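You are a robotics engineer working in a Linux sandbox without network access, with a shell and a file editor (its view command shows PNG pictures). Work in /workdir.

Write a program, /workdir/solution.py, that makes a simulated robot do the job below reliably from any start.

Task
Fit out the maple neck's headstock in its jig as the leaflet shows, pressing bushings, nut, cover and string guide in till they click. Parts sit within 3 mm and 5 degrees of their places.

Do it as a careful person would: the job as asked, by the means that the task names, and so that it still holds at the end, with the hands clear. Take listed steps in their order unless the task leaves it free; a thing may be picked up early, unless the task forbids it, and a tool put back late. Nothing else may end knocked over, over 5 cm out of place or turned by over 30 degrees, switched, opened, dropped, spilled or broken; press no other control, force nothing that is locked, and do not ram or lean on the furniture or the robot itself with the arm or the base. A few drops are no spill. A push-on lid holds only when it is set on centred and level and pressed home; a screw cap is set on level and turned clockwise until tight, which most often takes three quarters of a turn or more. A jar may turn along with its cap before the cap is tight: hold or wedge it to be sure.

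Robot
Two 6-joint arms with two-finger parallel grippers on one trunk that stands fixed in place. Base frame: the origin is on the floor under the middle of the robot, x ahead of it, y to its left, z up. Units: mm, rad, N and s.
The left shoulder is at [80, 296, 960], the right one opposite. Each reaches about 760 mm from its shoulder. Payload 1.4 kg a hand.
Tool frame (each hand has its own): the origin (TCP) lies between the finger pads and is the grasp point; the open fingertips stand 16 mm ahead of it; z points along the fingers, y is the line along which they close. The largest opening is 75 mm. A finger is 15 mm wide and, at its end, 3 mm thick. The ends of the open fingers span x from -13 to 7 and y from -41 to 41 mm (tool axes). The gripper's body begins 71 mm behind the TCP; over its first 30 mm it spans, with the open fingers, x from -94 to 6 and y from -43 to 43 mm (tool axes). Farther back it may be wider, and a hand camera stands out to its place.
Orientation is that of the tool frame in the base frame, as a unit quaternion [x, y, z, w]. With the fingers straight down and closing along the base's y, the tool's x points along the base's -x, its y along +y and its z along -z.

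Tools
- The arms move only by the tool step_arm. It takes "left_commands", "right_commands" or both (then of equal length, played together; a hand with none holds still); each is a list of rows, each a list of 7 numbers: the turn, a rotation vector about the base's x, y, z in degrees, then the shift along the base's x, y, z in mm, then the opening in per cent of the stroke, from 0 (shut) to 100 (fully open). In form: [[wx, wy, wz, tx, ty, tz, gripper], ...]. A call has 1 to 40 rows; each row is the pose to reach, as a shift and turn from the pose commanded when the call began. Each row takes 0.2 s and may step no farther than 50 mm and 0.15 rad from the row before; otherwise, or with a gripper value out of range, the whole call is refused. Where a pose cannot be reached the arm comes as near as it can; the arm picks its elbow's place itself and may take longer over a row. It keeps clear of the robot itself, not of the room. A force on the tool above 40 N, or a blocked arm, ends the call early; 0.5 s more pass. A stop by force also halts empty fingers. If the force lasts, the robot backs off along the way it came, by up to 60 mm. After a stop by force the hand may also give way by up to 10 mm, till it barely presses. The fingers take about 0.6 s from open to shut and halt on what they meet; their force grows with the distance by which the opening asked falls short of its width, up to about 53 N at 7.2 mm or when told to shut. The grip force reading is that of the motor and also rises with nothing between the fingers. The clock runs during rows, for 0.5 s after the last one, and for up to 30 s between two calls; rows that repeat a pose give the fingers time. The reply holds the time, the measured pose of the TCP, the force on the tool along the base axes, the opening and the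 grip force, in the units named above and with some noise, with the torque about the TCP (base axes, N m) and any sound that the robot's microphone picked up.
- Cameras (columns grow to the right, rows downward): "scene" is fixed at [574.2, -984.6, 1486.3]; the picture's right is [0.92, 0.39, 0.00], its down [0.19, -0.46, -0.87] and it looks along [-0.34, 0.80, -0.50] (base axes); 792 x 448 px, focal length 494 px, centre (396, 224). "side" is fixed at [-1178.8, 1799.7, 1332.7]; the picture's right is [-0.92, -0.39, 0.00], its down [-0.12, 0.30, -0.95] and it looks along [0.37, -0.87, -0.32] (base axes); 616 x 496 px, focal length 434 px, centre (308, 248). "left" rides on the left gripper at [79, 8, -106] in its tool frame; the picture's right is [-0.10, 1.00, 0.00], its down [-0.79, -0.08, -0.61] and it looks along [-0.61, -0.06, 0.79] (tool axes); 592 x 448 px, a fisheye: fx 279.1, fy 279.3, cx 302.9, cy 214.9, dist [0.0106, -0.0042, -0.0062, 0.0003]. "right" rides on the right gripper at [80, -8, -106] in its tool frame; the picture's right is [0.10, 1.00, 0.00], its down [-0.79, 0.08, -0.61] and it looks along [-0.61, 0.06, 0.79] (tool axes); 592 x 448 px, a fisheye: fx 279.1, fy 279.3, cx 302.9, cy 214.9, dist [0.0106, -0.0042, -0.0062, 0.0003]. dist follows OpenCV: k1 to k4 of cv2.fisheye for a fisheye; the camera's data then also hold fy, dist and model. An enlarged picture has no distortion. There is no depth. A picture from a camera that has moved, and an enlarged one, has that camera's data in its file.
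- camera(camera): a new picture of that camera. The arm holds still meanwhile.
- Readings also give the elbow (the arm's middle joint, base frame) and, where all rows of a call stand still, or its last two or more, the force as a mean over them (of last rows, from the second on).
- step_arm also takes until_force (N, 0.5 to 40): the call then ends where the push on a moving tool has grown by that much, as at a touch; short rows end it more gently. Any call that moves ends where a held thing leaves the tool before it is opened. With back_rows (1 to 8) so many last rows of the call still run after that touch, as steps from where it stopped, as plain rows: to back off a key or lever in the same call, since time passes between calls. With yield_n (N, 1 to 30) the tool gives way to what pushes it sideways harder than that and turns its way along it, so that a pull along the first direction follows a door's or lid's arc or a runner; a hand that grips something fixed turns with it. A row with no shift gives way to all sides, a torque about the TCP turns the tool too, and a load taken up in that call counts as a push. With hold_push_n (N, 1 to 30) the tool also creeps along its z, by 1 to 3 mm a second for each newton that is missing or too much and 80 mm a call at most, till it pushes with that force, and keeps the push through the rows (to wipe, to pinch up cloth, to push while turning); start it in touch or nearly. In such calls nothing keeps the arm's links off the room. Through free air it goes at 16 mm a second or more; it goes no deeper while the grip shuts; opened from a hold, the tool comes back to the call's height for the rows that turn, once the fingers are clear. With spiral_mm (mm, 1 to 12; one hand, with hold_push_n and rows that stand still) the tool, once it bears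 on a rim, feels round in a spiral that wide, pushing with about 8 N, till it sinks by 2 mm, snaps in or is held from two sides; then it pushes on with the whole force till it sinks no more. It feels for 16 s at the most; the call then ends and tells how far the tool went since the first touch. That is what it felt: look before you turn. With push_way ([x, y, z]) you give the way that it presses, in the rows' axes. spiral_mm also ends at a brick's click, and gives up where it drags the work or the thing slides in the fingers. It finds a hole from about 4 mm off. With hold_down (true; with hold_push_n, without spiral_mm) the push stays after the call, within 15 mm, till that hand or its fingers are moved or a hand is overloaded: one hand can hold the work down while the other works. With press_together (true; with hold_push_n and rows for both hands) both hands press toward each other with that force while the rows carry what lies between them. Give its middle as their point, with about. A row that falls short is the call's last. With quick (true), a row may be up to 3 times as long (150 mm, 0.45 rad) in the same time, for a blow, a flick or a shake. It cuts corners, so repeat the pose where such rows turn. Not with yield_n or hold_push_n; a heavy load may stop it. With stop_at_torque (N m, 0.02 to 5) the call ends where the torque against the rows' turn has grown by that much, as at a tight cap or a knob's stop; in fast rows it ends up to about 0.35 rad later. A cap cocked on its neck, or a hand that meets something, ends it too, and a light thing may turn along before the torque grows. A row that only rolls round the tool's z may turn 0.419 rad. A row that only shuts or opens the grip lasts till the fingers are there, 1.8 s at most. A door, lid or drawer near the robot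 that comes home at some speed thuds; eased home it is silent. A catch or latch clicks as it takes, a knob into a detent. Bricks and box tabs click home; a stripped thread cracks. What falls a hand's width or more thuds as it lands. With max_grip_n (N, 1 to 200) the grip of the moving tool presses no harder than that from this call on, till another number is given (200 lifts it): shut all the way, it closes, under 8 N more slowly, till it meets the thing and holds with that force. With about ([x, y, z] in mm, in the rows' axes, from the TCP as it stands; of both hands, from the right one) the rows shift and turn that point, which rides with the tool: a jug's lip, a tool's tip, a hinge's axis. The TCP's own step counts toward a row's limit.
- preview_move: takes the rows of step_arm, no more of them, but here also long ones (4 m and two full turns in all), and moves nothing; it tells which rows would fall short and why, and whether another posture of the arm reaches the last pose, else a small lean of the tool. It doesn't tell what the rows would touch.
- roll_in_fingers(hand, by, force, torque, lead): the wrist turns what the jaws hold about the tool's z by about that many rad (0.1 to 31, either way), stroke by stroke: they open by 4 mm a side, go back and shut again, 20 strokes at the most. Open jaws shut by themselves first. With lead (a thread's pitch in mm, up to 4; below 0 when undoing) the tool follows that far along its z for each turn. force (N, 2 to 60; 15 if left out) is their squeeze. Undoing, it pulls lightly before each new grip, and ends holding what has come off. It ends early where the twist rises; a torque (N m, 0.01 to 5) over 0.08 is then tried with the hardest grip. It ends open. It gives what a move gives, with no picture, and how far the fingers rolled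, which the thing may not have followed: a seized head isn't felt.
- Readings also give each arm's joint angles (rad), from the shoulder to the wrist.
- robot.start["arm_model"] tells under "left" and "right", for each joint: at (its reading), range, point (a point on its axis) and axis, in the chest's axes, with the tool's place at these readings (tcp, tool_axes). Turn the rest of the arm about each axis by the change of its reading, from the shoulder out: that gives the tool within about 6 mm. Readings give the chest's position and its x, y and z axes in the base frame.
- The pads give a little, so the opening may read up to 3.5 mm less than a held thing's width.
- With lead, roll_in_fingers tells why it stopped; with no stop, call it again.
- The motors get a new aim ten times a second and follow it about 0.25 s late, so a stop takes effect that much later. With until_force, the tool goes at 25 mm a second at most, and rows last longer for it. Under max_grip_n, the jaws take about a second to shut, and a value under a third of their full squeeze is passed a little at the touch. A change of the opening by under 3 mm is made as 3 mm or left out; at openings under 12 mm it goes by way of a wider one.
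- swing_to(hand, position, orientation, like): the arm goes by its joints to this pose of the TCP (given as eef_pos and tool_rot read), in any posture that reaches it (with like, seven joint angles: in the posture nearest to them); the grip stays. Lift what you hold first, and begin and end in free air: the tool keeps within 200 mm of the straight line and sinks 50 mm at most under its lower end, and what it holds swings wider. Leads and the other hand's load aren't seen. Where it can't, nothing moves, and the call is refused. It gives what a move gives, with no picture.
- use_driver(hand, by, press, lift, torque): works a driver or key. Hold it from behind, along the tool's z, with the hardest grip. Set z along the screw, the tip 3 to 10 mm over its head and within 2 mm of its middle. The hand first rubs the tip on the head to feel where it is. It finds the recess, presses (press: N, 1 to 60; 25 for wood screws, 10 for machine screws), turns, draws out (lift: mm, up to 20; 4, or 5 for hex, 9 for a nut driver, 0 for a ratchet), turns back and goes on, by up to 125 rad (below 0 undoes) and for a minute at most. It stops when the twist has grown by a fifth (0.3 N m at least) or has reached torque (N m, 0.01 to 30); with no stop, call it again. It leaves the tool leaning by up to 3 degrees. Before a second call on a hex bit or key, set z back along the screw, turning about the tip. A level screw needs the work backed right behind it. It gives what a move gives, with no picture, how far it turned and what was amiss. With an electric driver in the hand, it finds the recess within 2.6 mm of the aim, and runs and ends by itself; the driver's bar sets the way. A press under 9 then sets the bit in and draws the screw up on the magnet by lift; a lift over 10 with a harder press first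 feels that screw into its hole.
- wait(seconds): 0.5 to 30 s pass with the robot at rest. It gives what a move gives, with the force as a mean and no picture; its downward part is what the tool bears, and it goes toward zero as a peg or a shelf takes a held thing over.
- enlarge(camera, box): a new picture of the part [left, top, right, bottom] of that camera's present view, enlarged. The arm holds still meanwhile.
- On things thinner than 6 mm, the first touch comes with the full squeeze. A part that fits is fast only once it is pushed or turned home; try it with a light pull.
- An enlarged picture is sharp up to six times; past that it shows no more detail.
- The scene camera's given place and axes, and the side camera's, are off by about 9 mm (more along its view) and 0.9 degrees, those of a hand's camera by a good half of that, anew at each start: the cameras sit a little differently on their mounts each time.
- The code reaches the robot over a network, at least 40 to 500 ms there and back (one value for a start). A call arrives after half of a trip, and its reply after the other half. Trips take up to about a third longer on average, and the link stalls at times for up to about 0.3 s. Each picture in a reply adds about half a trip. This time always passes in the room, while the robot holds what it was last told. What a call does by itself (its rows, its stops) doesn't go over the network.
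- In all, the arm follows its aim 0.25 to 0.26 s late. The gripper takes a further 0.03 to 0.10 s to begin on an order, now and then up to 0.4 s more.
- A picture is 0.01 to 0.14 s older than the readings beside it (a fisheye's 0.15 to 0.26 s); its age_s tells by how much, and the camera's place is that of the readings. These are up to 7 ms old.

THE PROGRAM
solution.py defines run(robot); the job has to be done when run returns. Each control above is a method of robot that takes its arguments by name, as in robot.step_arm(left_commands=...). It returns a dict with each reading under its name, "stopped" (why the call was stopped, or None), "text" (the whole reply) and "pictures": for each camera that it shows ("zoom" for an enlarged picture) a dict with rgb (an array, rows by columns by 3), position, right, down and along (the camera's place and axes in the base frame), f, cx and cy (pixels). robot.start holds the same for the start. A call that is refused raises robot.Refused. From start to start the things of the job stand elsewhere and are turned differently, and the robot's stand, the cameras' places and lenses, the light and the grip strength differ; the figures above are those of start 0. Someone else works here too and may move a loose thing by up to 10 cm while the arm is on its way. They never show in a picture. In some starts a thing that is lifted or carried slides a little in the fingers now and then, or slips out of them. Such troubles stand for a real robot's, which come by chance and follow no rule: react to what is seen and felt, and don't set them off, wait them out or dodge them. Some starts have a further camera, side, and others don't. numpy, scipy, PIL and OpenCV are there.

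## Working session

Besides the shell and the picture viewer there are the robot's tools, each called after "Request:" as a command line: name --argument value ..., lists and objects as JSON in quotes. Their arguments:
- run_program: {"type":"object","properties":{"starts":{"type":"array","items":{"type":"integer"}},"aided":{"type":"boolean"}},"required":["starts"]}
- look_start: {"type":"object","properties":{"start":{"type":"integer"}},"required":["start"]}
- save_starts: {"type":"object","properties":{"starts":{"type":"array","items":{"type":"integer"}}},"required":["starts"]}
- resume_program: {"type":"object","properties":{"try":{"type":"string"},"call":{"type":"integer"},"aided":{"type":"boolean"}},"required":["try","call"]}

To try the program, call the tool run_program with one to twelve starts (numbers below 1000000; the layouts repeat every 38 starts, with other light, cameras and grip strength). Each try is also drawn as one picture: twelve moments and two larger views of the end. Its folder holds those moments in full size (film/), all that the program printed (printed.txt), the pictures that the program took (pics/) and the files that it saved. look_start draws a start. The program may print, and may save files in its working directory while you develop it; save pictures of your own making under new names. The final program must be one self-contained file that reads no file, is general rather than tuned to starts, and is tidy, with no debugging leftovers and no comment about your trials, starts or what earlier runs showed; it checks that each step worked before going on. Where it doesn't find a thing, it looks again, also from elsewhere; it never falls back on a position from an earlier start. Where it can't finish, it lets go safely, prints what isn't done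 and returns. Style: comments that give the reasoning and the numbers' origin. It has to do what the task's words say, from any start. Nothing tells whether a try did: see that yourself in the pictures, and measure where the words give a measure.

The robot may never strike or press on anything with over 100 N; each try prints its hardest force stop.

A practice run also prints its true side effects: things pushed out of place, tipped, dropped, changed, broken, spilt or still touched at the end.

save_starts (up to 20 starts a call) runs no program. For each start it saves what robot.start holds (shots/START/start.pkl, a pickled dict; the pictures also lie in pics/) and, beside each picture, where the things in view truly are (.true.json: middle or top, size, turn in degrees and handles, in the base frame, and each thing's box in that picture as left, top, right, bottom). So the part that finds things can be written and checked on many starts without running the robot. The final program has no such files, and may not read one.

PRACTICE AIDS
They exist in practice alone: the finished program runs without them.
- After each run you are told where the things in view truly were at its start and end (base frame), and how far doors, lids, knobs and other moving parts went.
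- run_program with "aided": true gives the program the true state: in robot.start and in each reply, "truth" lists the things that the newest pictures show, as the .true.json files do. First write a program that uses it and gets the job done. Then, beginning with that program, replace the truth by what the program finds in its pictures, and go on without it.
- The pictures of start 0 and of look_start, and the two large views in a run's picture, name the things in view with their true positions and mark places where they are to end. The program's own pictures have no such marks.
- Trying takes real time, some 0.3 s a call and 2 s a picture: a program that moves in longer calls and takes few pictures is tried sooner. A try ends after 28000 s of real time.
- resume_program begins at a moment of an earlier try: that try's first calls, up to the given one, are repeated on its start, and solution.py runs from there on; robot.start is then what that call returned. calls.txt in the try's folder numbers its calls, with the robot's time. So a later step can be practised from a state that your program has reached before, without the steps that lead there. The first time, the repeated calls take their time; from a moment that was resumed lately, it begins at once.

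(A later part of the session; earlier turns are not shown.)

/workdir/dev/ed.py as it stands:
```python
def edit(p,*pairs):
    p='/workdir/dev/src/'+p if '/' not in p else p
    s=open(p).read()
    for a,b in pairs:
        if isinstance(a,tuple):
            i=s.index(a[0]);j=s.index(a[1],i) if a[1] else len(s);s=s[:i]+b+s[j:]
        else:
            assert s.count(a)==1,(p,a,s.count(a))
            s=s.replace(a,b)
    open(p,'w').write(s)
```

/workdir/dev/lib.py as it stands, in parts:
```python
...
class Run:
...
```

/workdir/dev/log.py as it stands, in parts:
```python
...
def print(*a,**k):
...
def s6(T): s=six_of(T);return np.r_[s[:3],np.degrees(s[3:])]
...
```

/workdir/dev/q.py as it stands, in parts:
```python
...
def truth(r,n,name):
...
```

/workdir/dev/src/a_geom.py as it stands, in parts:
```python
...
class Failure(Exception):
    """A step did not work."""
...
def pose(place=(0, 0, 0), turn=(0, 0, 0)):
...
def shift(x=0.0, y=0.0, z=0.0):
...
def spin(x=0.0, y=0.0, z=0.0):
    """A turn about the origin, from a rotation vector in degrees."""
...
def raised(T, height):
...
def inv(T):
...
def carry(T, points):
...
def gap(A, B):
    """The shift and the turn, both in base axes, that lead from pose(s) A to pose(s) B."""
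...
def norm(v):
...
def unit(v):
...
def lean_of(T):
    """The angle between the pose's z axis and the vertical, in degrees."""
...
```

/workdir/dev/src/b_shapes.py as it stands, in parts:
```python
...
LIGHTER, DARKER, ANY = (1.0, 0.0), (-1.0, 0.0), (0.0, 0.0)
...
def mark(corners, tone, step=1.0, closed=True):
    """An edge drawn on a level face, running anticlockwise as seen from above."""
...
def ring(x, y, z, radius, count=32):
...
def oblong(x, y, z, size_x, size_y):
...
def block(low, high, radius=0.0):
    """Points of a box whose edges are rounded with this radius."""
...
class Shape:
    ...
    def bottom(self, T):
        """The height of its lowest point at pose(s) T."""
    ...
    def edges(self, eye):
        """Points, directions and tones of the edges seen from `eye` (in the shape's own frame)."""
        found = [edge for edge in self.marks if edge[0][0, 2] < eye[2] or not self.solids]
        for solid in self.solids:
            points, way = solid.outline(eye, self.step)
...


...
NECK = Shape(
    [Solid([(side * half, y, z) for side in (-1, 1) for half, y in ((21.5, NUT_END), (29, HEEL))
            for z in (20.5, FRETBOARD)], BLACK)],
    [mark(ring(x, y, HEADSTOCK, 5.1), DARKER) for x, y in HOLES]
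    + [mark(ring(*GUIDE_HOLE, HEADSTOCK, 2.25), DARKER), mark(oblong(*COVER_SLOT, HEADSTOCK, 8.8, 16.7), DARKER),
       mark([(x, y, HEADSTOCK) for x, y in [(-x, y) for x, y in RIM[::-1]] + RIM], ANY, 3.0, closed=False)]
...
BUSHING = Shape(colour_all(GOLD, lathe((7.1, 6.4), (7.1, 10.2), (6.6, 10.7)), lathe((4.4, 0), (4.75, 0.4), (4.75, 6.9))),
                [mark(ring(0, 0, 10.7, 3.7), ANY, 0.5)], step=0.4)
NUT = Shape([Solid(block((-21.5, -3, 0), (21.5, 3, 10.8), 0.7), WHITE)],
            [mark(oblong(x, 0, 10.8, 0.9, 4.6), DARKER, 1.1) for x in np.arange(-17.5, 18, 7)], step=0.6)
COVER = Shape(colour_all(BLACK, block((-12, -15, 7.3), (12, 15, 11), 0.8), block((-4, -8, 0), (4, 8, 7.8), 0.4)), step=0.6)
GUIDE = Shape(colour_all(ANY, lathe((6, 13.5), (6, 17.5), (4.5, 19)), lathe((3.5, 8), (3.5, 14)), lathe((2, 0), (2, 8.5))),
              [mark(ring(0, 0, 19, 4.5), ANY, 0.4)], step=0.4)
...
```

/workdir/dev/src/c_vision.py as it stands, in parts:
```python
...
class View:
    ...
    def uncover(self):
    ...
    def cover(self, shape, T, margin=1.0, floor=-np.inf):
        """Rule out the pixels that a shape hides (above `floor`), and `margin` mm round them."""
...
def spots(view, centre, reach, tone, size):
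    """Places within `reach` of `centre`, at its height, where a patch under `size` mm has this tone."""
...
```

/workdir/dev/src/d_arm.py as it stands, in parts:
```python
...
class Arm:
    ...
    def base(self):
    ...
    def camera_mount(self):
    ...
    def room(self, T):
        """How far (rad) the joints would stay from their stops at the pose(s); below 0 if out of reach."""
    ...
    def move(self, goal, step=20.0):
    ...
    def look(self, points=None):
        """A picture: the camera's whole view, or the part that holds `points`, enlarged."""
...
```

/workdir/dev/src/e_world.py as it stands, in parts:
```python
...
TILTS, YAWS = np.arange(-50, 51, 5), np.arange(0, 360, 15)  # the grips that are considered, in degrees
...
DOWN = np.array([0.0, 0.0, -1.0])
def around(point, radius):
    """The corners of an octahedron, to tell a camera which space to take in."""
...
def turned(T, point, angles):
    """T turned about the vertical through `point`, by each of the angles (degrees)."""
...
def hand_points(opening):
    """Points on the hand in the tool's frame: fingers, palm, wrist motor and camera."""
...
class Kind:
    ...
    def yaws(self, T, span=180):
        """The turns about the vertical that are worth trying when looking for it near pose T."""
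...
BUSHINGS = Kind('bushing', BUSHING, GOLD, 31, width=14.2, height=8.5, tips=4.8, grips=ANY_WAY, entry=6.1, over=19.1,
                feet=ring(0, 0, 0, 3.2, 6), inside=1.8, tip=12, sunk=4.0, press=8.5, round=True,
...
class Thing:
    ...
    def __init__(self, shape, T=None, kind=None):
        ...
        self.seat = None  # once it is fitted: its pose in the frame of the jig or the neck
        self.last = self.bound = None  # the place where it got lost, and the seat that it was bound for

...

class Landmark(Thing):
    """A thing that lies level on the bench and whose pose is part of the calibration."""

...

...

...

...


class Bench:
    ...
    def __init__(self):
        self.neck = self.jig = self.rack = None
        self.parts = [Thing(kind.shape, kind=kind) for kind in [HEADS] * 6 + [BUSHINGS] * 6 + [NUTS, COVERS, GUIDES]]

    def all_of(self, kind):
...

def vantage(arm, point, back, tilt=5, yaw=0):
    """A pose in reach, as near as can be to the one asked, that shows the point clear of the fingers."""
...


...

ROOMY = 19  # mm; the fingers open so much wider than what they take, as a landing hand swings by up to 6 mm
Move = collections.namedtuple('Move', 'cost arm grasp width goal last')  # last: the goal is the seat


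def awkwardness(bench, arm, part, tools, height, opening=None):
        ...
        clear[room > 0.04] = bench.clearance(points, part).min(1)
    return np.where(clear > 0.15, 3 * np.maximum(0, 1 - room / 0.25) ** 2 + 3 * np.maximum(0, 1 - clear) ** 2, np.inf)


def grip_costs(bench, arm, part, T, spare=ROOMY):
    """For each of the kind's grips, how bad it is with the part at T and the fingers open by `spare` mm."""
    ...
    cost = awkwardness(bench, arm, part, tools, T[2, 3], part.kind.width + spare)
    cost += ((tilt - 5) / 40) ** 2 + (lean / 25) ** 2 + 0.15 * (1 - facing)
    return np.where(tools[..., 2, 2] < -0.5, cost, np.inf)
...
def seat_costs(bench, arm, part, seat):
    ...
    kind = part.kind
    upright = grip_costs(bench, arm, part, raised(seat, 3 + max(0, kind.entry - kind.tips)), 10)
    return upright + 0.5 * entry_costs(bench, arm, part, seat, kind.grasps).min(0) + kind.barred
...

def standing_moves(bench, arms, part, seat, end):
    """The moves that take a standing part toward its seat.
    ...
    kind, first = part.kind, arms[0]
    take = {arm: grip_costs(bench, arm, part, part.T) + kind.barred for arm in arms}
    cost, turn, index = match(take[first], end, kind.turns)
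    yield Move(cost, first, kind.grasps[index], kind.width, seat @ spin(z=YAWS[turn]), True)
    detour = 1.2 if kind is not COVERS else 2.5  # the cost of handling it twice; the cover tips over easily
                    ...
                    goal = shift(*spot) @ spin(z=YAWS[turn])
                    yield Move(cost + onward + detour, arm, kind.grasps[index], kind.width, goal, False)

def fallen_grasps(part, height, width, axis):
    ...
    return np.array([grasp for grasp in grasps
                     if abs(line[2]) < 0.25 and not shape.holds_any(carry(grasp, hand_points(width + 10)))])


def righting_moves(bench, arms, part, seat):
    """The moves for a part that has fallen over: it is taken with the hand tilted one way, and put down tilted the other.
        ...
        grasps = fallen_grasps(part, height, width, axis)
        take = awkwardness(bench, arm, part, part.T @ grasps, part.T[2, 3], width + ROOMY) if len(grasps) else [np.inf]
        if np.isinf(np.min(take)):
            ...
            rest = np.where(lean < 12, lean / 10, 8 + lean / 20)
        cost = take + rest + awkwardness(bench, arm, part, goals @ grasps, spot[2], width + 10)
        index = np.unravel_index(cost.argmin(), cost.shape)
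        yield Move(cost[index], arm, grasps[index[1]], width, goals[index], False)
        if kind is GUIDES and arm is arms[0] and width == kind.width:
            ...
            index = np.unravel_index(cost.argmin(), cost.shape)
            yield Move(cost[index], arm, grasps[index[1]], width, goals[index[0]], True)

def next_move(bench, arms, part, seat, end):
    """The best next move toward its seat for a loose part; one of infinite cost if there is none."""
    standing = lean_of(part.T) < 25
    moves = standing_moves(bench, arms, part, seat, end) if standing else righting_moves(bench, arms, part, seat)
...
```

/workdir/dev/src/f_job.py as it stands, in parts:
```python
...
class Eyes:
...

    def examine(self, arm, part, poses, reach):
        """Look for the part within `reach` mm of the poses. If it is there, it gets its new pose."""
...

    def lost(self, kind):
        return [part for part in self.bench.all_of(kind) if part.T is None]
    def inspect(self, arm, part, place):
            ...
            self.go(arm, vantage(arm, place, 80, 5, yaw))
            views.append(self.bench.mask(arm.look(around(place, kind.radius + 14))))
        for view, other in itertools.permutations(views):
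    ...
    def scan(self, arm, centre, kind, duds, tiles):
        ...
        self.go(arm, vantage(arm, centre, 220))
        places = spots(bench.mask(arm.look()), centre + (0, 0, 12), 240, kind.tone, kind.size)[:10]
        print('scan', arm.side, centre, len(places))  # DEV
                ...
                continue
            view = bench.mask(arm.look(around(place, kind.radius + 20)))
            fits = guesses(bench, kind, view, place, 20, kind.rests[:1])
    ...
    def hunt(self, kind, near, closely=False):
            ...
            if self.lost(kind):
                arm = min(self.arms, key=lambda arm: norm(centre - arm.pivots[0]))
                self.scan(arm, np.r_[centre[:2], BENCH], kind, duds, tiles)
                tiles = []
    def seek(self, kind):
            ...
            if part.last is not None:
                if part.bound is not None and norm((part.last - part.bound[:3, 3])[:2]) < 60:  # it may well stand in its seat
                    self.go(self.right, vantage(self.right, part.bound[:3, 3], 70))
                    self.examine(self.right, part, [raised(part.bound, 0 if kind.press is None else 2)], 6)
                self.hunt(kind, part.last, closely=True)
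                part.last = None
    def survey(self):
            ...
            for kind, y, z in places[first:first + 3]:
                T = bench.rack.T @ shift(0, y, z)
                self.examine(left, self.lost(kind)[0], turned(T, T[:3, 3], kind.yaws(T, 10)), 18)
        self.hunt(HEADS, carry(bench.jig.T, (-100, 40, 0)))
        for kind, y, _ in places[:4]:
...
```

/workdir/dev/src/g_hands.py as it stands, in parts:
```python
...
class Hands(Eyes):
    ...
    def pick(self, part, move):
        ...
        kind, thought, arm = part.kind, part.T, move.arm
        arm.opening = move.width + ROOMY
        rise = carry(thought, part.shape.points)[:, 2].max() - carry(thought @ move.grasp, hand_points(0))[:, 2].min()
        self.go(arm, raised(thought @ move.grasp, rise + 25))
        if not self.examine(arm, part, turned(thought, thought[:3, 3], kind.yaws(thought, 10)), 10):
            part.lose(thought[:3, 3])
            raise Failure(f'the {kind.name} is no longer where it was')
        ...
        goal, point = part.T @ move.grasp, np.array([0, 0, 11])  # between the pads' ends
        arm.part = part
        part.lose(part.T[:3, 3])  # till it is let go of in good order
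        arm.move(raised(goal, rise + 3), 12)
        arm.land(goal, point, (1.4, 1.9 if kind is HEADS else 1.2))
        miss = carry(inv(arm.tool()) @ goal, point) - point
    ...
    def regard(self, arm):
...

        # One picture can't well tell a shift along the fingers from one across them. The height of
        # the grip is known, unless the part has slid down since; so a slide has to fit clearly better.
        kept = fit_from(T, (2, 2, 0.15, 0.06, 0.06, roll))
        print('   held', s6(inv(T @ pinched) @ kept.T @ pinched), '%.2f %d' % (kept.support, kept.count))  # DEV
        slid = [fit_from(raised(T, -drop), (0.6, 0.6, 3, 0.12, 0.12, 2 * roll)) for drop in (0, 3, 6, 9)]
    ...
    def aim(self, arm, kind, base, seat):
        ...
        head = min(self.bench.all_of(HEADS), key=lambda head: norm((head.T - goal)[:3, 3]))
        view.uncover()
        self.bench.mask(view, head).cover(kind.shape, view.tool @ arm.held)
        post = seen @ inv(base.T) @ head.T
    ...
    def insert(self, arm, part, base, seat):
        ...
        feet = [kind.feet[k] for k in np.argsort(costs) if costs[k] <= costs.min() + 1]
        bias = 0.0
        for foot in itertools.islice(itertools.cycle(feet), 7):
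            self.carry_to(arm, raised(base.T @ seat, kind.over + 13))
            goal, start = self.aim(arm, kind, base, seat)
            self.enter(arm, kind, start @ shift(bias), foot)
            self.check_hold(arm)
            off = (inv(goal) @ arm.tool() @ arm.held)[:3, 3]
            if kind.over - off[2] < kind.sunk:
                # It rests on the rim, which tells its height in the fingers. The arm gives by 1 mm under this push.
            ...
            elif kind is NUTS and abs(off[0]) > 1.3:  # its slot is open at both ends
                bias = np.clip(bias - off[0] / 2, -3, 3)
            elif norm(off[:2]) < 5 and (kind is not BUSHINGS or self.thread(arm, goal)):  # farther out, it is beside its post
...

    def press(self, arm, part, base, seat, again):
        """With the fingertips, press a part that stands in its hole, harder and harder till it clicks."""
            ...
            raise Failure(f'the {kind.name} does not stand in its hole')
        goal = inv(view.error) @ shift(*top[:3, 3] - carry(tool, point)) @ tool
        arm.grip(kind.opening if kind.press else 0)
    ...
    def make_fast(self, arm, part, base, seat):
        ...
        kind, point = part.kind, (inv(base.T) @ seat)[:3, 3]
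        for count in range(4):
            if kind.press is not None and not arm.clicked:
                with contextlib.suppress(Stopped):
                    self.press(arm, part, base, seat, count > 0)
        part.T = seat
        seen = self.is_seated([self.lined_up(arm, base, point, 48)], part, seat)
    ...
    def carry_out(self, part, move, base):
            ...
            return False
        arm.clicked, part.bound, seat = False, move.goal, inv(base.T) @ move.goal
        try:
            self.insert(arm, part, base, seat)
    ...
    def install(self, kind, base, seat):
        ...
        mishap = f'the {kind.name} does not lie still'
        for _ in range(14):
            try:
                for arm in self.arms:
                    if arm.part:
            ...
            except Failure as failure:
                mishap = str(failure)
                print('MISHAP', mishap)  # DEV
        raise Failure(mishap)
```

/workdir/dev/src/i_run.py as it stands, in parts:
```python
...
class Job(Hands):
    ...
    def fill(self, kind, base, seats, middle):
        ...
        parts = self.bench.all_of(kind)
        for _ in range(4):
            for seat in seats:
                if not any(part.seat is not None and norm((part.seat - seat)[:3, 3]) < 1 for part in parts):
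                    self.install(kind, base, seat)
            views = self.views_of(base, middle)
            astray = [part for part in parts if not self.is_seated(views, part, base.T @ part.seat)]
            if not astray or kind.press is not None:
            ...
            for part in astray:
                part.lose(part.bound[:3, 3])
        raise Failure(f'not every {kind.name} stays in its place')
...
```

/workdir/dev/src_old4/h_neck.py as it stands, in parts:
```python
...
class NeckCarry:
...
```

```bash
cd /workdir; sed -n '/checkpoint 4/,/checkpoint 5/p' runs/049_start38/dev.txt | cut -c1-150 | grep -v "land [0-9]\|touch\|right  \|base " | sed -n '52,100p'; echo; sed -n '/checkpoint 4/,/checkpoint 5/p' runs/049_start41/dev.txt | cut -c1-150 | grep -v "land [0-9]"| head -32
```

```text
   sink   [-4.98 -0.42 -5.79] [-0.26  0.86 -0.01]
   held [ 0.44  0.08 -0.06  0.01 -0.42  0.15] 0.89 108
   land   [-0.17 -0.04  0.67] [-4.91 -0.02 -0.14]
   slide  [-2.89  1.62 -1.11] [-4.97  0.3   0.31]
   sink   [-4.88 -0.38 -5.42] [-0.14  1.08  0.09]
MISHAP the nut does not go in
   held [ 0.05 -0.39 -0.11  2.14  0.57 -0.12] 0.92 108
move nut [496.11 -25.2  739.67   0.     0.     0.  ] cost 1.57 right [611.35 -28.59 791.65   0.03  -0.05   0.9 ] True tilt 40 lean 0
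   see nut [498.82 -25.53 739.66   0.04  -0.06  -0.14] 0.94 167
   grip [-1.16  0.6   0.27] 4.8
   held [-1.41 -0.06  0.09 -0.18 -0.18 -0.11] 0.94 78
   land   [ 1.11 -2.14  4.02] [-4.89 -0.16 -0.04]
   slide  [-0.93  1.45 -4.78] [-4.69  0.36  0.23]
   sink   [-0.37  0.52 -4.37] [0.23 0.   0.3 ]
   line [-1.58  0.1   0.2   0.03  0.07  0.07] 1.00 71
   see nut [609.05 -28.76 793.58   0.03   0.21   0.91] 0.93 250
MISHAP the nut stands out at one side
   see nut [609.16 -28.64 793.59   0.06   0.25   0.92] 0.96 250
move nut [609.16 -28.64 793.59   0.06   0.25   0.92] cost 1.55 right [611.35 -28.59 791.65   0.03  -0.05   0.9 ] True tilt 40 lean 0
   see nut [608.36 -28.53 793.53   0.11   0.46   1.06] 0.81 250
   grip [ 0.62 -0.49  0.38] 4.8
   held [ 1.16 -0.06  0.03 -0.08  0.94  0.2 ] 0.74 87
   land   [-0.17 -2.29  3.21] [-4.89 -0.4  -0.07]
   slide  [-2.61 -0.01 -5.65] [-5.17  0.39  0.1 ]
   sink   [-1.87 -0.78 -5.89] [-0.    0.11  0.05]
   held [-0.08  0.04 -0.07  0.16 -1.27 -0.18] 0.65 88
   land   [-0.65 -2.6   1.9 ] [-5.11  0.24 -0.08]
   slide  [-1.98  0.59 -5.62] [-5.35  0.5   0.06]
   sink   [-2.86 -0.52 -7.28] [-0.16  0.79 -0.05]
   held [ 0.62  0.1  -0.01 -0.25  1.5   0.1 ] 0.80 85
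   land   [ 0.56 -3.06  1.32] [-4.9   0.17  0.01]
   slide  [-2.82  1.14 -5.28] [-4.99  0.62  0.26]
   sink   [-2.52  0.04 -7.16] [-0.15  0.79  0.37]
   line [-1.77  0.43  0.05  0.03  0.09  0.01] 0.99 70
   see nut [609.36 -28.99 793.59   0.05   0.16   0.96] 0.91 250
   press 9 [-3.91  0.49 -4.2 ] False tilt 40
   #892 heard: snap
   press 14 [-5.27  0.65 -6.78] True tilt 40
   line [-0.72 -0.68  0.36 -0.02  0.04  0.12] 0.99 71
   seated nut [-0.54 -0.2  -0.27  0.08  0.4  -0.29] 0.95 151
   line [ 0.12 -0.55 -0.13 -0.11 -0.18 -0.15] 0.99 140
   line [ 0.14  0.06 -0.21  0.05  0.1   0.01] 0.99 129
   seated nut [ 0.08  0.17 -0.5   0.15  0.15 -0.03] 0.92 303
== checkpoint 5 call 900

== checkpoint 4 call 567
move nut [513.33  38.33 751.76  -0.03   0.21   0.41] cost 0.81 right [ 614.23 -136.24  792.23    0.1    -0.1     0.45] True tilt 30 lean 0
   see nut [514.47  39.21 751.78  -0.05   0.13   0.32] 0.95 197
   grip [-0.48  0.5  -0.46] 4.6
   held [2.26 0.19 0.1  0.01 2.43 0.24] 0.97 73
   base [ 0.37  0.42 -0.73 -0.02  0.1  -0.02] 0.92 75
   land   [ 0.28 -1.92  2.94] [-5.03 -0.27 -0.06]
   touch  [-0.09 -1.59 -2.37] [-4.98 -0.12 -0.18]
   slide  [-1.69  1.34 -3.97] [-4.95  0.39 -0.09]
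   right  [-1.63  2.92 -3.32] [0.15 0.21 0.52]
   sink   [-1.53  0.64 -5.39] [0.1  0.29 0.07]
   held [-0.09 -0.03  0.13 -0.12  0.04  0.02] 0.86 72
   base [ 0.23  1.06 -0.57 -0.    0.1   0.01] 0.92 77
   land   [-0.39 -1.84 -0.1 ] [-5.17 -0.13 -0.08]
   touch  [-0.95 -2.44 -2.57] [-5.53 -0.08 -0.34]
   slide  [-1.9   1.33 -3.83] [-5.1   0.51  0.  ]
   right  [-2.05  2.23 -3.9 ] [-0.21  0.36  0.45]
   sink   [-1.54  0.02 -3.84] [-0.05  0.29  0.  ]
   line [ 0.26  0.94  0.23 -0.03  0.13  0.04] 1.00 73
   see nut [ 610.43 -136.37  794.15    0.06    0.31    0.63] 0.96 251
MISHAP the nut stands out at one side
   see nut [ 612.33 -135.33  794.18    0.06    0.2     0.53] 0.96 251
move nut [ 612.33 -135.33  794.18    0.06    0.2     0.53] cost 0.82 right [ 614.23 -136.24  792.23    0.1    -0.1     0.45] True tilt 30 lean 0
   see nut [ 611.22 -135.09  794.09    0.05    0.56    0.57] 0.96 251
   grip [ 1.36 -0.18  0.3 ] 4.6
   held [ 1.26 -0.01  0.15 -0.2  -0.02  0.17] 0.89 95
   base [ 0.86  1.24 -0.54  0.06  0.03  0.04] 0.99 76
   land   [ 0.01 -2.58  0.8 ] [-5.07  0.12 -0.07]
   touch  [-1.88 -3.89 -1.45] [-5.43  0.27 -0.31]
   slide  [-0.55  1.16 -4.11] [-4.77  0.58  0.07]
   right  [-1.19  1.93 -3.8 ] [0.03 0.23 0.27]
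   sink   [-1.19 -0.45 -4.56] [ 0.19 -0.14 -0.13]
```

```bash
cd /workdir; sed -n '/checkpoint 3/,/checkpoint 4/p' runs/049_start8/dev.txt | cut -c1-150 | grep -v "land [0-9]\|touch\|right  \|base \|press" | sed -n '20,118p'
```

```text
   held [ 1.47  0.55  0.41 -0.05  1.83 -0.  ] 0.95 123
   post [-0.41  0.04 -0.01] 0.91 116
   land   [ 2.31 -0.15  1.85] [-0.02 12.   -0.11]
   slide  [ 1.29 -0.21 -2.34] [ 0.02 11.72 -0.12]
   sink   [ 1.15  0.43 -9.49] [ 0.04 -0.16  0.26]
   thread [ 2.41  0.24  1.62  0.06 -0.41 -0.01]
   thread [ 2.19  0.3   1.02 -0.04 -0.43 -0.15]
   line [ 0.44 -0.27 -0.23  0.01  0.16 -0.02] 0.99 133
   see bushing [ 480.75 -304.71  780.41    0.15    0.02  -15.  ] 0.92 97
   #313 heard: snap
   line [ 0.05 -0.56 -0.12 -0.08  0.16 -0.04] 1.00 135
   seated bushing [-0.32 -0.29 -0.03 -0.45 -0.35  0.  ] 0.95 55
move bushing [349.72 191.31 751.72  -0.01  -0.    -0.01] cost 0.88 right [ 481.45 -342.39  778.34    0.12    0.04  -29.99] True tilt 30 lean 0
   see bushing [351.9  192.98 751.7   -0.    -0.01  -0.01] 0.96 159
   grip [ 0.7  -0.36 -0.96] 13.0
   held [ 2.1   1.43 -0.07 -4.86  7.47  0.01] 0.50 129
   post [-0.48 -0.09 -0.  ] 1.00 115
   land   [1.78 0.29 1.12] [ 0.19 12.12 -0.07]
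   slide  [-12.17  -2.23  -5.29] [-0.64 14.29  0.04]
   sink   [-21.83  -6.84 -16.33] [-1.57  4.92  0.31]
   held [ 3.    1.85  0.5   1.5  -0.78 -0.  ] 0.87 130
   post [0.84 0.04 0.04] 0.67 115
   land   [0.81 0.87 2.33] [-10.54   6.06   0.  ]
   slide  [-7.44 -6.83 -5.79] [-11.5    7.74   0.13]
   sink   [-16.11  -9.7  -16.32] [-2.12  3.57 -0.36]
   held [-0.98 -0.55  0.43 -0.48 -0.03  0.  ] 0.89 125
   post [-1.46 -0.13 -0.05] 0.94 114
   land   [-0.23  0.86  2.17] [-10.45  -5.97   0.04]
   slide  [ -1.24 -11.09  -4.93] [-12.21  -5.53  -0.83]
   sink   [-10.07  -5.43 -13.91] [-1.22  2.64  0.02]
   held [-0.63 -0.44  0.24 -0.13 -0.23  0.  ] 0.89 130
   post [-1.44 -0.11 -0.05] 0.93 114
   land   [-2.64  0.27  1.06] [ -0.18 -11.59  -0.01]
   slide  [ 0.73 -1.32 -1.02] [ -0.25 -12.25  -0.06]
   sink   [ -8.03  -4.94 -12.43] [-1.    2.13 -0.35]
   held [-0.51 -0.32  0.2   0.06 -0.38 -0.  ] 0.91 126
   post [-1.38 -0.12 -0.05] 0.86 114
   land   [-0.42 -0.98  2.01] [10.35 -5.79  0.29]
   slide  [-3.78 -0.05 -4.59] [ 9.98 -5.14 -0.22]
   sink   [ -8.7   -3.54 -12.31] [-0.98  1.92  0.02]
   held [-0.31 -0.23  0.08  0.12 -0.18  0.  ] 0.92 126
   post [-1.39 -0.14 -0.05] 0.91 114
   land   [ 1.21 -1.3   2.49] [10.    5.88 -0.09]
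   slide  [-1.77  0.21 -2.04] [10.45  6.04 -0.06]
   sink   [-2.44  0.04 -3.8 ] [-0.03  0.31  0.19]
   held [-2.81 -1.88  0.18  1.94 -3.96  0.  ] 1.00 114
   post [-1.32  0.3  -0.04] 0.93 114
   land   [2.5  0.23 2.99] [-0.02 11.98 -0.13]
   slide  [-0.78  0.32 -2.87] [-0.07 11.89  0.52]
   sink   [-0.72 -0.36 -5.9 ] [ 0.1  -0.11  0.05]
   thread [-1.01 -0.34  5.68 -0.31  0.2   0.38]
   thread [-0.26  0.54  5.35 -0.1  -0.07  0.07]
   thread [-0.81  0.34  4.75 -0.14  0.1   0.12]
   thread [-0.03 -0.86  5.05  0.01 -0.14 -0.11]
   thread [-1.45  2.33  5.31  0.34  0.15  0.24]
   thread [-0.29 -0.42  4.08 -0.22  0.16  0.14]
   line [ 1.05 -1.08 -0.52 -0.04  0.1   0.15] 0.99 94
   see bushing [ 480.85 -342.57  780.33    0.16    0.04  -29.98] 0.90 98
   #412 heard: snap
   line [ 1.46 -0.95 -0.04  0.03  0.11  0.18] 1.00 97
   seated bushing [-0.11 -0.21 -0.04  0.54  0.05  0.  ] 0.93 58
move bushing [362.06 224.49 751.72   0.03   0.05  -0.01] cost 1.19 right [ 439.43 -266.4   778.5     0.11    0.07  -59.99] True tilt 35 lean 0
   see bushing [364.04 227.58 751.72  -0.01   0.1   -0.01] 0.98 164
   grip [0.66 0.74 1.43] 13.0
   held [ 0.29  0.82 -0.06 -0.69  0.69  0.  ] 1.00 95
   post [ 1.62 -0.26 -0.05] 0.95 114
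   land   [1.2  0.38 1.45] [-0.17 11.98 -0.  ]
   slide  [-9.59 -6.11 -4.5 ] [-1.01 13.62  0.59]
   sink   [ -7.   -13.11 -12.23] [-2.84  1.33  0.35]
   held [ 0.15  0.17 -0.13  0.31 -0.17 -0.  ] 1.00 89
   post [ 1.4  -0.37 -0.04] 0.96 113
   land   [0.92 1.24 0.76] [-10.55   6.04   0.02]
   slide  [ -9.06 -15.24  -7.64] [-13.07   7.64   0.1 ]
   sink   [ -9.49 -19.47 -21.98] [-4.35  2.2  -0.05]
   held [-0.05 -0.04  0.04 -0.65  0.31 -0.  ] 0.97 91
   post [ 1.36 -0.38 -0.04] 0.96 113
   land   [-0.72  2.23  2.2 ] [-10.39  -6.15  -0.07]
   slide  [-1.12 -8.51 -3.34] [-11.69  -6.     0.  ]
   sink   [ -8.23 -18.61 -21.  ] [-4.15  1.76  0.02]
   held [-0.09 -0.17  0.06  0.03 -0.02  0.  ] 0.95 93
   post [ 1.34 -0.32 -0.04] 0.97 113
   land   [-2.13  0.43  1.44] [ -0.12 -11.87  -0.04]
   slide  [ 3.68 -5.26 -3.25] [ -1.03 -12.3   -0.29]
   sink   [ -5.27 -10.17 -12.67] [-2.23  1.19  0.3 ]
   held [-0.02 -0.01  0.03 -0.   -0.03  0.  ] 0.98 89
   post [ 1.33 -0.32 -0.04] 0.97 115
   land   [-0.55 -1.92  2.3 ] [10.41 -5.85 -0.12]
   slide  [-0.37 -3.94 -7.69] [ 9.21 -5.9   0.12]
   sink   [ -3.43  -8.03 -10.42] [-1.61  1.04  0.06]
   held [ 0.12  0.19 -0.12  0.2  -0.21  0.  ] 0.98 90
   post [ 1.35 -0.36 -0.04] 0.99 115
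   land   [ 1.14 -1.17  2.91] [10.25  6.29 -0.02]
   slide  [-4.49 -1.41 -3.12] [9.8  6.82 0.22]
   sink   [ -4.03  -9.62 -11.81] [-1.99  1.3   0.22]
   held [ 0.05  0.13 -0.   -0.03  0.11  0.  ] 0.99 89
   post [ 1.35 -0.38 -0.04] 0.97 115
   land   [2.29 0.12 1.91] [-0.24 12.3  -0.17]
   slide  [-9.81 -8.54 -7.89] [-1.7  13.42  0.09]
   sink   [ -9.6  -18.52 -22.61] [-4.24  2.23  0.43]
```

```bash
cd /workdir; cat > dev/err.py <<'E'
exec(open('/workdir/dev/q.py').read())
rows=[]
for d in sorted(sum([glob.glob('/workdir/runs/%s*'%a) for a in sys.argv[1:]],[])):
    r=Run(d);N=r.log['notes'];first=None;held=None;base=None;tries=0
    for i,n in enumerate(N):
        if n['kind']=='run' and 'pick' in n['who'] and n['who'][0]=='run' and 'grip' in n['who']: first=None;held=None;tries=0
        if n['kind']=='fit' and n['shape'] in('BUSHING','HEAD','COVER','GUIDE','NUT') and len(n['a'])==2 and n['a'][0][2]==0.15 and n['support']>0.5:
            v=r.info[n['views'][0]]
            if first is None: first=inv(v['tool'])@n['T0'];slid=False
            held=inv(v['tool'])@n['T'];shape=n['shape'];cam=v['T'];P=n['T']
        if n['kind']=='fit' and n['shape'] in('NECK','JIG') and n['a'] and n['a'][0][:3]==(1.5,1.5,0.6): base=n['T'];tries+=1
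        if n['kind']=='run' and 'let_go' in n['who'] and 'ease' in n['who'] and held is not None:
            prev=N[i-1]
            if prev['kind']!='run' or not ({'thread','enter'}&set(prev['who'])): continue
            T=prev['tool']@held
            kind={'BUSHING':BUSHINGS,'COVER':COVERS,'GUIDE':GUIDES,'NUT':NUTS}.get(shape)
            seats=[base@s for s in (NECK_SEATS[kind] if kind else HEAD_SEATS)]
            g=min(seats,key=lambda s:norm((s-T)[:2,3]));e=(T-g)[:3,3]
            ray=unit(P[:3,3]-cam[:3,3]);h=unit(ray*(1,1,0));side=np.cross(h,DOWN)
            c=(prev['tool']@held-prev['tool']@first)[:3,3]
            rows.append((shape,np.degrees(np.arccos(-ray[2])),e@h,e@side,e[2],c@h,c@side,tries));held=None
for sh in ('HEAD','BUSHING','NUT','COVER','GUIDE'):
    R=np.array([r[1:] for r in rows if r[0]==sh])
    for lo,hi in ((0,50),(50,60),(60,68),(68,99)):
        S=R[(R[:,0]>=lo)&(R[:,0]<hi)]
        if len(S)>2: print(sh,lo,hi,len(S),'mean',S[:,1:].mean(0),'sd',S[:,1:].std(0),'slope %.2f'%np.polyfit(S[:,4],S[:,1],1)[0])
E
python3 dev/err.py 044 047 049
```

```text
HEAD 0 50 124 mean [-0.07  0.04 -0.11  0.36 -0.07  1.05] sd [0.55 0.4  0.65 0.73 0.16 0.31] slope 0.35
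HEAD 50 60 49 mean [-0.88 -0.12 -0.27  0.13 -0.07  1.02] sd [0.93 0.36 0.92 1.13 0.14 0.14] slope 0.51
HEAD 60 68 3 mean [-0.61 -0.4  -0.77  1.18 -0.06  1.  ] sd [0.96 0.62 0.5  0.88 0.06 0.  ] slope 0.43
BUSHING 0 50 70 mean [ 0.03 -0.07  1.73 -0.03  0.03  1.14] sd [0.71 0.47 0.9  0.6  0.15 0.39] slope 0.45
BUSHING 50 60 51 mean [-0.53 -0.03  1.22 -0.18  0.01  1.31] sd [0.84 0.32 0.87 0.8  0.09 0.5 ] slope 0.51
BUSHING 60 68 34 mean [-1.4   0.05  1.41 -0.49  0.    1.59] sd [1.47 0.55 0.95 1.37 0.17 1.03] slope 0.24
BUSHING 68 99 3 mean [-2.3   0.06  1.13 -0.74 -0.41  3.67] sd [1.3  0.3  2.09 1.09 0.16 2.49] slope -0.75
NUT 0 50 9 mean [ 0.08  0.02 -0.36  0.27  0.01  1.56] sd [0.57 0.26 0.44 0.54 0.09 0.5 ] slope 0.86
NUT 50 60 8 mean [-0.74  0.3   0.13 -0.28  0.04  1.75] sd [0.38 0.35 0.51 0.93 0.11 0.66] slope -0.08
NUT 68 99 6 mean [ 0.69  0.05 -0.39  0.45  0.08  2.  ] sd [2.13 0.32 1.15 1.47 0.2  1.15] slope 1.14
COVER 0 50 5 mean [0.77 0.32 1.83 1.35 0.1  1.  ] sd [0.65 0.33 1.01 0.74 0.61 0.  ] slope 0.59
COVER 50 60 5 mean [-0.12 -0.35  0.74  1.02 -0.02  1.6 ] sd [0.44 0.26 0.67 1.78 0.07 0.8 ] slope 0.14
COVER 60 68 7 mean [ 0.17 -0.23  0.79  1.35 -0.09  1.14] sd [1.83 0.55 0.57 1.86 0.13 0.35] slope 0.88
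COVER 68 99 3 mean [ 0.18 -0.7   1.7  -0.38  0.16  1.33] sd [0.37 0.96 0.83 2.35 0.16 0.47] slope -0.09
GUIDE 0 50 10 mean [-0.61  0.02  0.92  0.04  0.19  1.9 ] sd [0.59 0.23 0.8  0.72 0.32 1.04] slope 0.67
GUIDE 50 60 5 mean [-0.4   0.34 -0.17  1.44  0.48  1.2 ] sd [1.24 0.38 0.42 1.53 0.77 0.4 ] slope 0.65
GUIDE 68 99 3 mean [-1.63 -0.17 -0.75  0.51  0.3   1.33] sd [1.13 0.47 0.49 0.68 0.79 0.47] slope 1.66
```

```bash
cd /workdir; cat > dev/err2.py <<'E'
exec(open('/workdir/dev/q.py').read())
rows=[]
for d in sorted(sum([glob.glob('/workdir/runs/%s*'%a) for a in sys.argv[1:]],[])):
    r=Run(d);N=r.log['notes'];first=None;held=None
    last={}
    for c in r.log['calls']:
        for x in c[2].get('truth') or []:
            if x['name']=='gold bushing' and abs(x['centre'][2]-783)<1.1: last[tuple(np.round(np.array(x['centre'][:2])/10))]=x['centre']
    if not last: continue
    S=np.array(list(last.values()))
    for i,n in enumerate(N):
        if n['kind']=='run' and 'pick' in n['who'] and 'grip' in n['who']: first=None;held=None;k=0
        if n['kind']=='fit' and n['shape']=='BUSHING' and len(n['a'])==2 and n['a'][0][2]==0.15 and n['support']>0.5:
            v=r.info[n['views'][0]]
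            if first is None: first=inv(v['tool'])@n['T0']
            held=n['T'];vn=n['views'][0]
        if n['kind']=='fit' and n['shape']=='NECK' and n['a'] and n['a'][0][:3]==(1.5,1.5,0.6) and held is not None and k==0 and n['views'][0]==vn:
            k=1;g=min([n['T']@s for s in NECK_SEATS[BUSHINGS]],key=lambda s:norm((s-held)[:2,3]))
            tr=[x['centre'] for x in truth(r,vn,'bushing') if x['centre'][2]>800]
            if not tr: continue
            tr=np.array(tr[0]);s=S[norm((S-tr)[:,:2]).argmin()]
            if norm((s-tr)[:2])>12: continue
            ray=unit(held[:3,3]-v['T'][:3,3]);h=unit(ray*(1,1,0));side=np.cross(h,DOWN)
            e=(held-g)[:3,3]-(tr-s);e0=(v['tool']@first-g)[:3,3]-(tr-s)
            rows.append((np.degrees(np.arccos(-ray[2])),e@h,e@side,e[2],e0@h,e0@side))
R=np.array(rows)
for lo,hi in ((0,50),(50,60),(60,66),(66,99)):
    S=R[(R[:,0]>=lo)&(R[:,0]<hi)]
    print(lo,hi,len(S),'mean',S[:,1:].mean(0),'sd',S[:,1:].std(0),'mix',[ '%.2f'%np.sqrt(np.mean((w*S[:,1]+(1-w)*S[:,4])**2)) for w in (0,.25,.5,.75,1)])
E
python3 dev/err2.py 044 047 049
```

```text
0 50 73 mean [ 0.44  0.56 -1.23  0.32  0.54] sd [0.86 0.76 0.61 0.86 0.73] mix ['0.91', '0.88', '0.88', '0.91', '0.97']
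50 60 48 mean [ 0.27  0.49 -0.91  0.23  0.47] sd [0.97 0.62 0.54 0.77 0.63] mix ['0.81', '0.78', '0.81', '0.89', '1.01']
60 66 32 mean [ 0.27  0.6  -0.84  0.14  0.61] sd [1.42 0.66 1.06 0.84 0.63] mix ['0.86', '0.87', '0.99', '1.20', '1.44']
66 99 6 mean [-0.52  0.65 -0.26 -0.51  0.81] sd [2.21 0.94 1.1  1.09 0.94] mix ['1.21', '1.39', '1.65', '1.95', '2.27']
```

```bash
cd /workdir; cp -r dev/src dev/src_old7; python3 - <<'E'
exec(open('/workdir/dev/ed.py').read())
edit('b_shapes.py',
("""        found = [edge for edge in self.marks if edge[0][0, 2] < eye[2] or not self.solids]
""","""        # A mark at height 0 lies on the underside.
        found = [edge for edge in self.marks if (edge[0][0, 2] < eye[2]) == (edge[0][0, 2] > 0) or not self.solids]
"""),
("[mark(ring(0, 0, 10.7, 3.7), ANY, 0.5)], step=0.4)","[mark(ring(0, 0, z, 3.7), ANY, 0.5) for z in (0, 10.7)], step=0.4)"),
("block((-4, -8, 0), (4, 8, 7.8), 0.4)), step=0.6)","block((-4, -8, 0), (4, 8, 7.8), 0.4)),\n              [mark(oblong(0, 0, 0, 7.6, 15.6), ANY, 0.6)], step=0.6)"))
edit('e_world.py',
(("        self.last = self.bound = None","class Landmark"),'''        self.last = None  # the place where it got lost
        self.homes = []  # the poses at which it has rested or was to come to rest

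    def lose(self, place):
        self.T, self.seat, self.last = None, None, np.array(place)


'''),
("""        self.neck = self.jig = self.rack = None
""","""        self.neck = self.jig = self.rack = None
        self.whim, self.dice = 0.0, np.random.default_rng(0)  # after a mishap, chance has a say in the choice of grips
"""),
("""def vantage(arm,""",'''def overlook(arm, tool, place, least):
    """The tool's pose, raised by `least` mm or till the camera looks down on the place at 45 degrees.

    Seen at a flatter angle, a small error in a thing's height makes a large one in its place.
    """
    camera = tool @ arm.camera_mount()
    way = place - camera[:3, 3]
    slant = max(np.pi / 4, np.arccos(-camera[2, 2]) - 0.5)  # it must stay within 0.5 rad of the picture's middle
    return raised(tool, max(least, norm(way[:2]) / np.tan(slant) + way[2]))


def vantage(arm,'''),
("""ROOMY = 19  # mm; the fingers open so much wider than what they take, as a landing hand swings by up to 6 mm
Move = collections.namedtuple('Move', 'cost arm grasp width goal last')  # last: the goal is the seat
""","""# The fingers open so many mm wider than what they take: widely if there is room, as a landing hand swings by up to 6 mm.
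ROOMY, TIGHT = 19, 10
Move = collections.namedtuple('Move', 'cost arm grasp width spare goal last')  # last: the goal is the seat
"""),
("""    return np.where(clear > 0.15, 3 * np.maximum(0, 1 - room / 0.25) ** 2 + 3 * np.maximum(0, 1 - clear) ** 2, np.inf)
""","""    cost = 3 * np.maximum(0, 1 - room / 0.25) ** 2 + 3 * np.maximum(0, 1 - clear) ** 2
    return np.where(clear > 0.15, cost + bench.whim * bench.dice.random(room.shape), np.inf)
"""),
("def grip_costs(bench, arm, part, T, spare=ROOMY):","def grip_costs(bench, arm, part, T, spare=ROOMY):"),
("cost += ((tilt - 5) / 40) ** 2 + (lean","cost += ((tilt - 5) / 40) ** 2 + (np.maximum(0, tilt - 30) / 15) ** 2 + (lean"),
("kind.entry - kind.tips)), 10)","kind.entry - kind.tips)), TIGHT)"),
("def standing_moves(bench, arms, part, seat, end):","def standing_moves(bench, arms, part, spare, seat, end):"),
("grip_costs(bench, arm, part, part.T) + kind.barred","grip_costs(bench, arm, part, part.T, spare) + kind.barred"),
("kind.width, seat @ spin(z=YAWS[turn]), True)","kind.width, spare, seat @ spin(z=YAWS[turn]), True)"),
("kind.width, goal, False)","kind.width, spare, goal, False)"),
("def righting_moves(bench, arms, part, seat):","def righting_moves(bench, arms, part, spare, seat):"),
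("part.T[2, 3], width + ROOMY)","part.T[2, 3], width + spare)"),
("width, goals[index], False)","width, spare, goals[index], False)"),
("width, goals[index[0]], True)","width, spare, goals[index[0]], True)"),
("hand_points(width + 10)","hand_points(width + TIGHT)"),("spot[2], width + 10)","spot[2], width + TIGHT)"),
(("    standing = lean_of(part.T) < 25",None),'''    best = Move(np.inf, *[None] * 6)
    for spare, risk in (ROOMY, 0), (TIGHT, 1.5):
        if best.cost > 2 + risk:
            moves = (standing_moves(bench, arms, part, spare, seat, end) if lean_of(part.T) < 25
                     else righting_moves(bench, arms, part, spare, seat))
            best = min([best, *(move._replace(cost=move.cost + risk) for move in moves)], key=lambda move: move.cost)
    return best
'''))
edit('f_job.py',
(("    def examine(self","    def lost(self"),'''    def examine(self, arm, part, T, reach):
        """Look for the part within `reach` mm of pose T. If it is there, it gets its new pose."""
        kind, place = part.kind, carry(T, part.kind.middle)
        return self.read(self.bench.mask(arm.look(around(place, kind.radius + reach)), part), part, T, reach)

    def read(self, view, part, T, reach):
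        kind = part.kind
        floor = min(self.bench.ground(carry(T, kind.middle)), part.shape.bottom(T) + kind.entry + 1)
        fit = recognise(kind, view, turned(T, T[:3, 3], kind.yaws(T, 10)), reach, floor + 0.7)
        print('   see', part.kind.name, s6(fit.T), '%.2f %d' % (fit.support, fit.count))  # DEV
        if fit.support > 0.6 and fit.count > 40:
            part.T = fit.T
            return True
        return False

    def visit(self, arm, part, T, reach):
        """Like `examine`, from a good vantage."""
        self.go(arm, vantage(arm, carry(T, part.kind.middle), 70))
        return self.examine(arm, part, T, reach)

    def nearer_arm(self, place):
        return min(self.arms, key=lambda arm: norm(place - arm.pivots[0]))

    def glance(self, arm, kind, points=None):
        """A view in which to search for a kind. Between two frets, the fretboard looks like the cover."""
        view = self.bench.mask(arm.look(points))
        if kind is COVERS:
            view.cover(NECK, self.bench.neck.T)
        return view

'''),
("views.append(self.bench.mask(arm.look(around(place, kind.radius + 14))))","views.append(self.glance(arm, kind, around(place, kind.radius + 14)))"),
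("spots(bench.mask(arm.look()), centre","spots(self.glance(arm, kind), centre"),
("view = bench.mask(arm.look(around(place, kind.radius + 20)))","view = self.glance(arm, kind, around(place, kind.radius + 20))"),
("""                arm = min(self.arms, key=lambda arm: norm(centre - arm.pivots[0]))
                self.scan(arm, np.r_""","""                self.scan(self.nearer_arm(centre), np.r_"""),
(("                if part.bound is not None and","                self.hunt(kind, part.last"),'''                for T in part.homes[::-1]:
                    if part.T is None and norm((part.last - T[:3, 3])[:2]) < 60:
                        self.visit(self.nearer_arm(part.last), part, T, 8)
'''),
("""                T = bench.rack.T @ shift(0, y, z)
                self.examine(left, self.lost(kind)[0], turned(T, T[:3, 3], kind.yaws(T, 10)), 18)
""","""                self.examine(left, self.lost(kind)[0], bench.rack.T @ shift(0, y, z), 18)
"""))
edit('g_hands.py',
("arm.opening = move.width + ROOMY","arm.opening = move.width + move.spare"),
("""        self.go(arm, raised(thought @ move.grasp, rise + 25))
        if not self.examine(arm, part, turned(thought, thought[:3, 3], kind.yaws(thought, 10)), 10):
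""","""        self.go(arm, overlook(arm, thought @ move.grasp, thought[:3, 3], rise + 25))
        if not self.examine(arm, part, thought, 10) and not self.visit(arm, part, thought, 10):
"""),
("""        arm.part = part
        part.lose(part.T[:3, 3])  # till it is let go of in good order
        arm.move(raised(goal, rise + 3), 12)
""","""        self.go(arm, raised(goal, rise + 3)) if norm(gap(arm.tool(), goal)[3:]) > 0.15 else arm.move(raised(goal, rise + 3), 12)
        arm.part, part.homes = part, [part.T]
        part.lose(part.T[:3, 3])  # till it is let go of in good order
"""),
("""        # One picture can't well tell a shift along the fingers from one across them. The height of
        # the grip is known, unless the part has slid down since; so a slide has to fit clearly better.
        kept = fit_from(T, (2, 2, 0.15, 0.06, 0.06, roll))
""","""        # One picture hardly tells a shift along the line of sight. The grip is known to 0.7 mm,
        # unless the part has slid down since; so a slide has to fit clearly better.
        kept = fit_from(T, (0.7, 0.7, 0.7, 0.06, 0.06, roll))
"""),
("""        bias = 0.0
        for foot in itertools.islice(itertools.cycle(feet), 7):
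            self.carry_to(arm, raised(base.T @ seat, kind.over + 13))
            goal, start = self.aim(arm, kind, base, seat)
            self.enter(arm, kind, start @ shift(bias), foot)
""","""        bias = 0.0
        # The aim is least sure along the line of sight, so later tries land nearer to the camera or farther from it.
        for foot, beyond in zip(itertools.cycle(feet), (0, 0, 1.8, -1.8, 0, 3, -3)):
            self.carry_to(arm, raised(base.T @ seat, kind.over + 13))
            goal, start = self.aim(arm, kind, base, seat)
            sight = unit((goal - arm.camera())[:3, 3] * (1, 1, 0))
            self.enter(arm, kind, start @ shift(bias) if kind is NUTS else shift(*beyond * sight) @ start, foot)
"""),
("bias = np.clip(bias - off[0] / 2, -3, 3)","bias = np.clip(bias - off[0] / 2, -4, 4)"),
("    def press(self, arm, part, base, seat, again):",'''    def check_standing(self, arm, part, base, seat):
        """See that a part stands upright in its hole, about 2 mm proud, as it must before it is pressed."""
        self.go(arm, vantage(arm, seat[:3, 3], 70))
        view = self.lined_up(arm, base, (inv(base.T) @ seat)[:3, 3], 48)
        view.uncover()
        seen = self.read(self.bench.mask(view, part), part, raised(seat, 2), 8)
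        if not seen or norm((part.T - seat)[:2, 3]) > 2.3 or lean_of(part.T) > 10:
            raise Failure(f'the {part.kind.name} does not stand in its hole')

    def press(self, arm, part, base, seat):'''),
(("        view.uncover()\n        if self.read(self.bench.mask(view, part), part, [raised","        goal = inv(view.error)"),""),
("""        for count in range(4):
            if kind.press is not None and not arm.clicked:
                with contextlib.suppress(Stopped):
                    self.press(arm, part, base, seat, count > 0)
""","""        for _ in range(4):
            if kind.press is not None and not arm.clicked:
                self.check_standing(arm, part, base, seat)
                with contextlib.suppress(Stopped):
                    self.press(arm, part, base, seat)
"""),
("""        arm.clicked, part.bound, seat = False, move.goal, inv(base.T) @ move.goal
""","""        arm.clicked, seat = False, inv(base.T) @ move.goal
        part.homes.append(raised(move.goal, 0 if part.kind.press is None else 2))
"""),
("""        for _ in range(14):
            try:
""","""        self.bench.whim = 0
        for _ in range(14):
            try:
"""),
("""                mishap = str(failure)
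""","""                mishap, self.bench.whim = str(failure), min(2, self.bench.whim + 0.5)
"""))
edit('i_run.py',("part.lose(part.bound[:3, 3])","part.lose(part.T[:3, 3])"))
E
grep -n "bound" dev/src/*.py; sh dev/mk.sh
```

```text
(no output)
```

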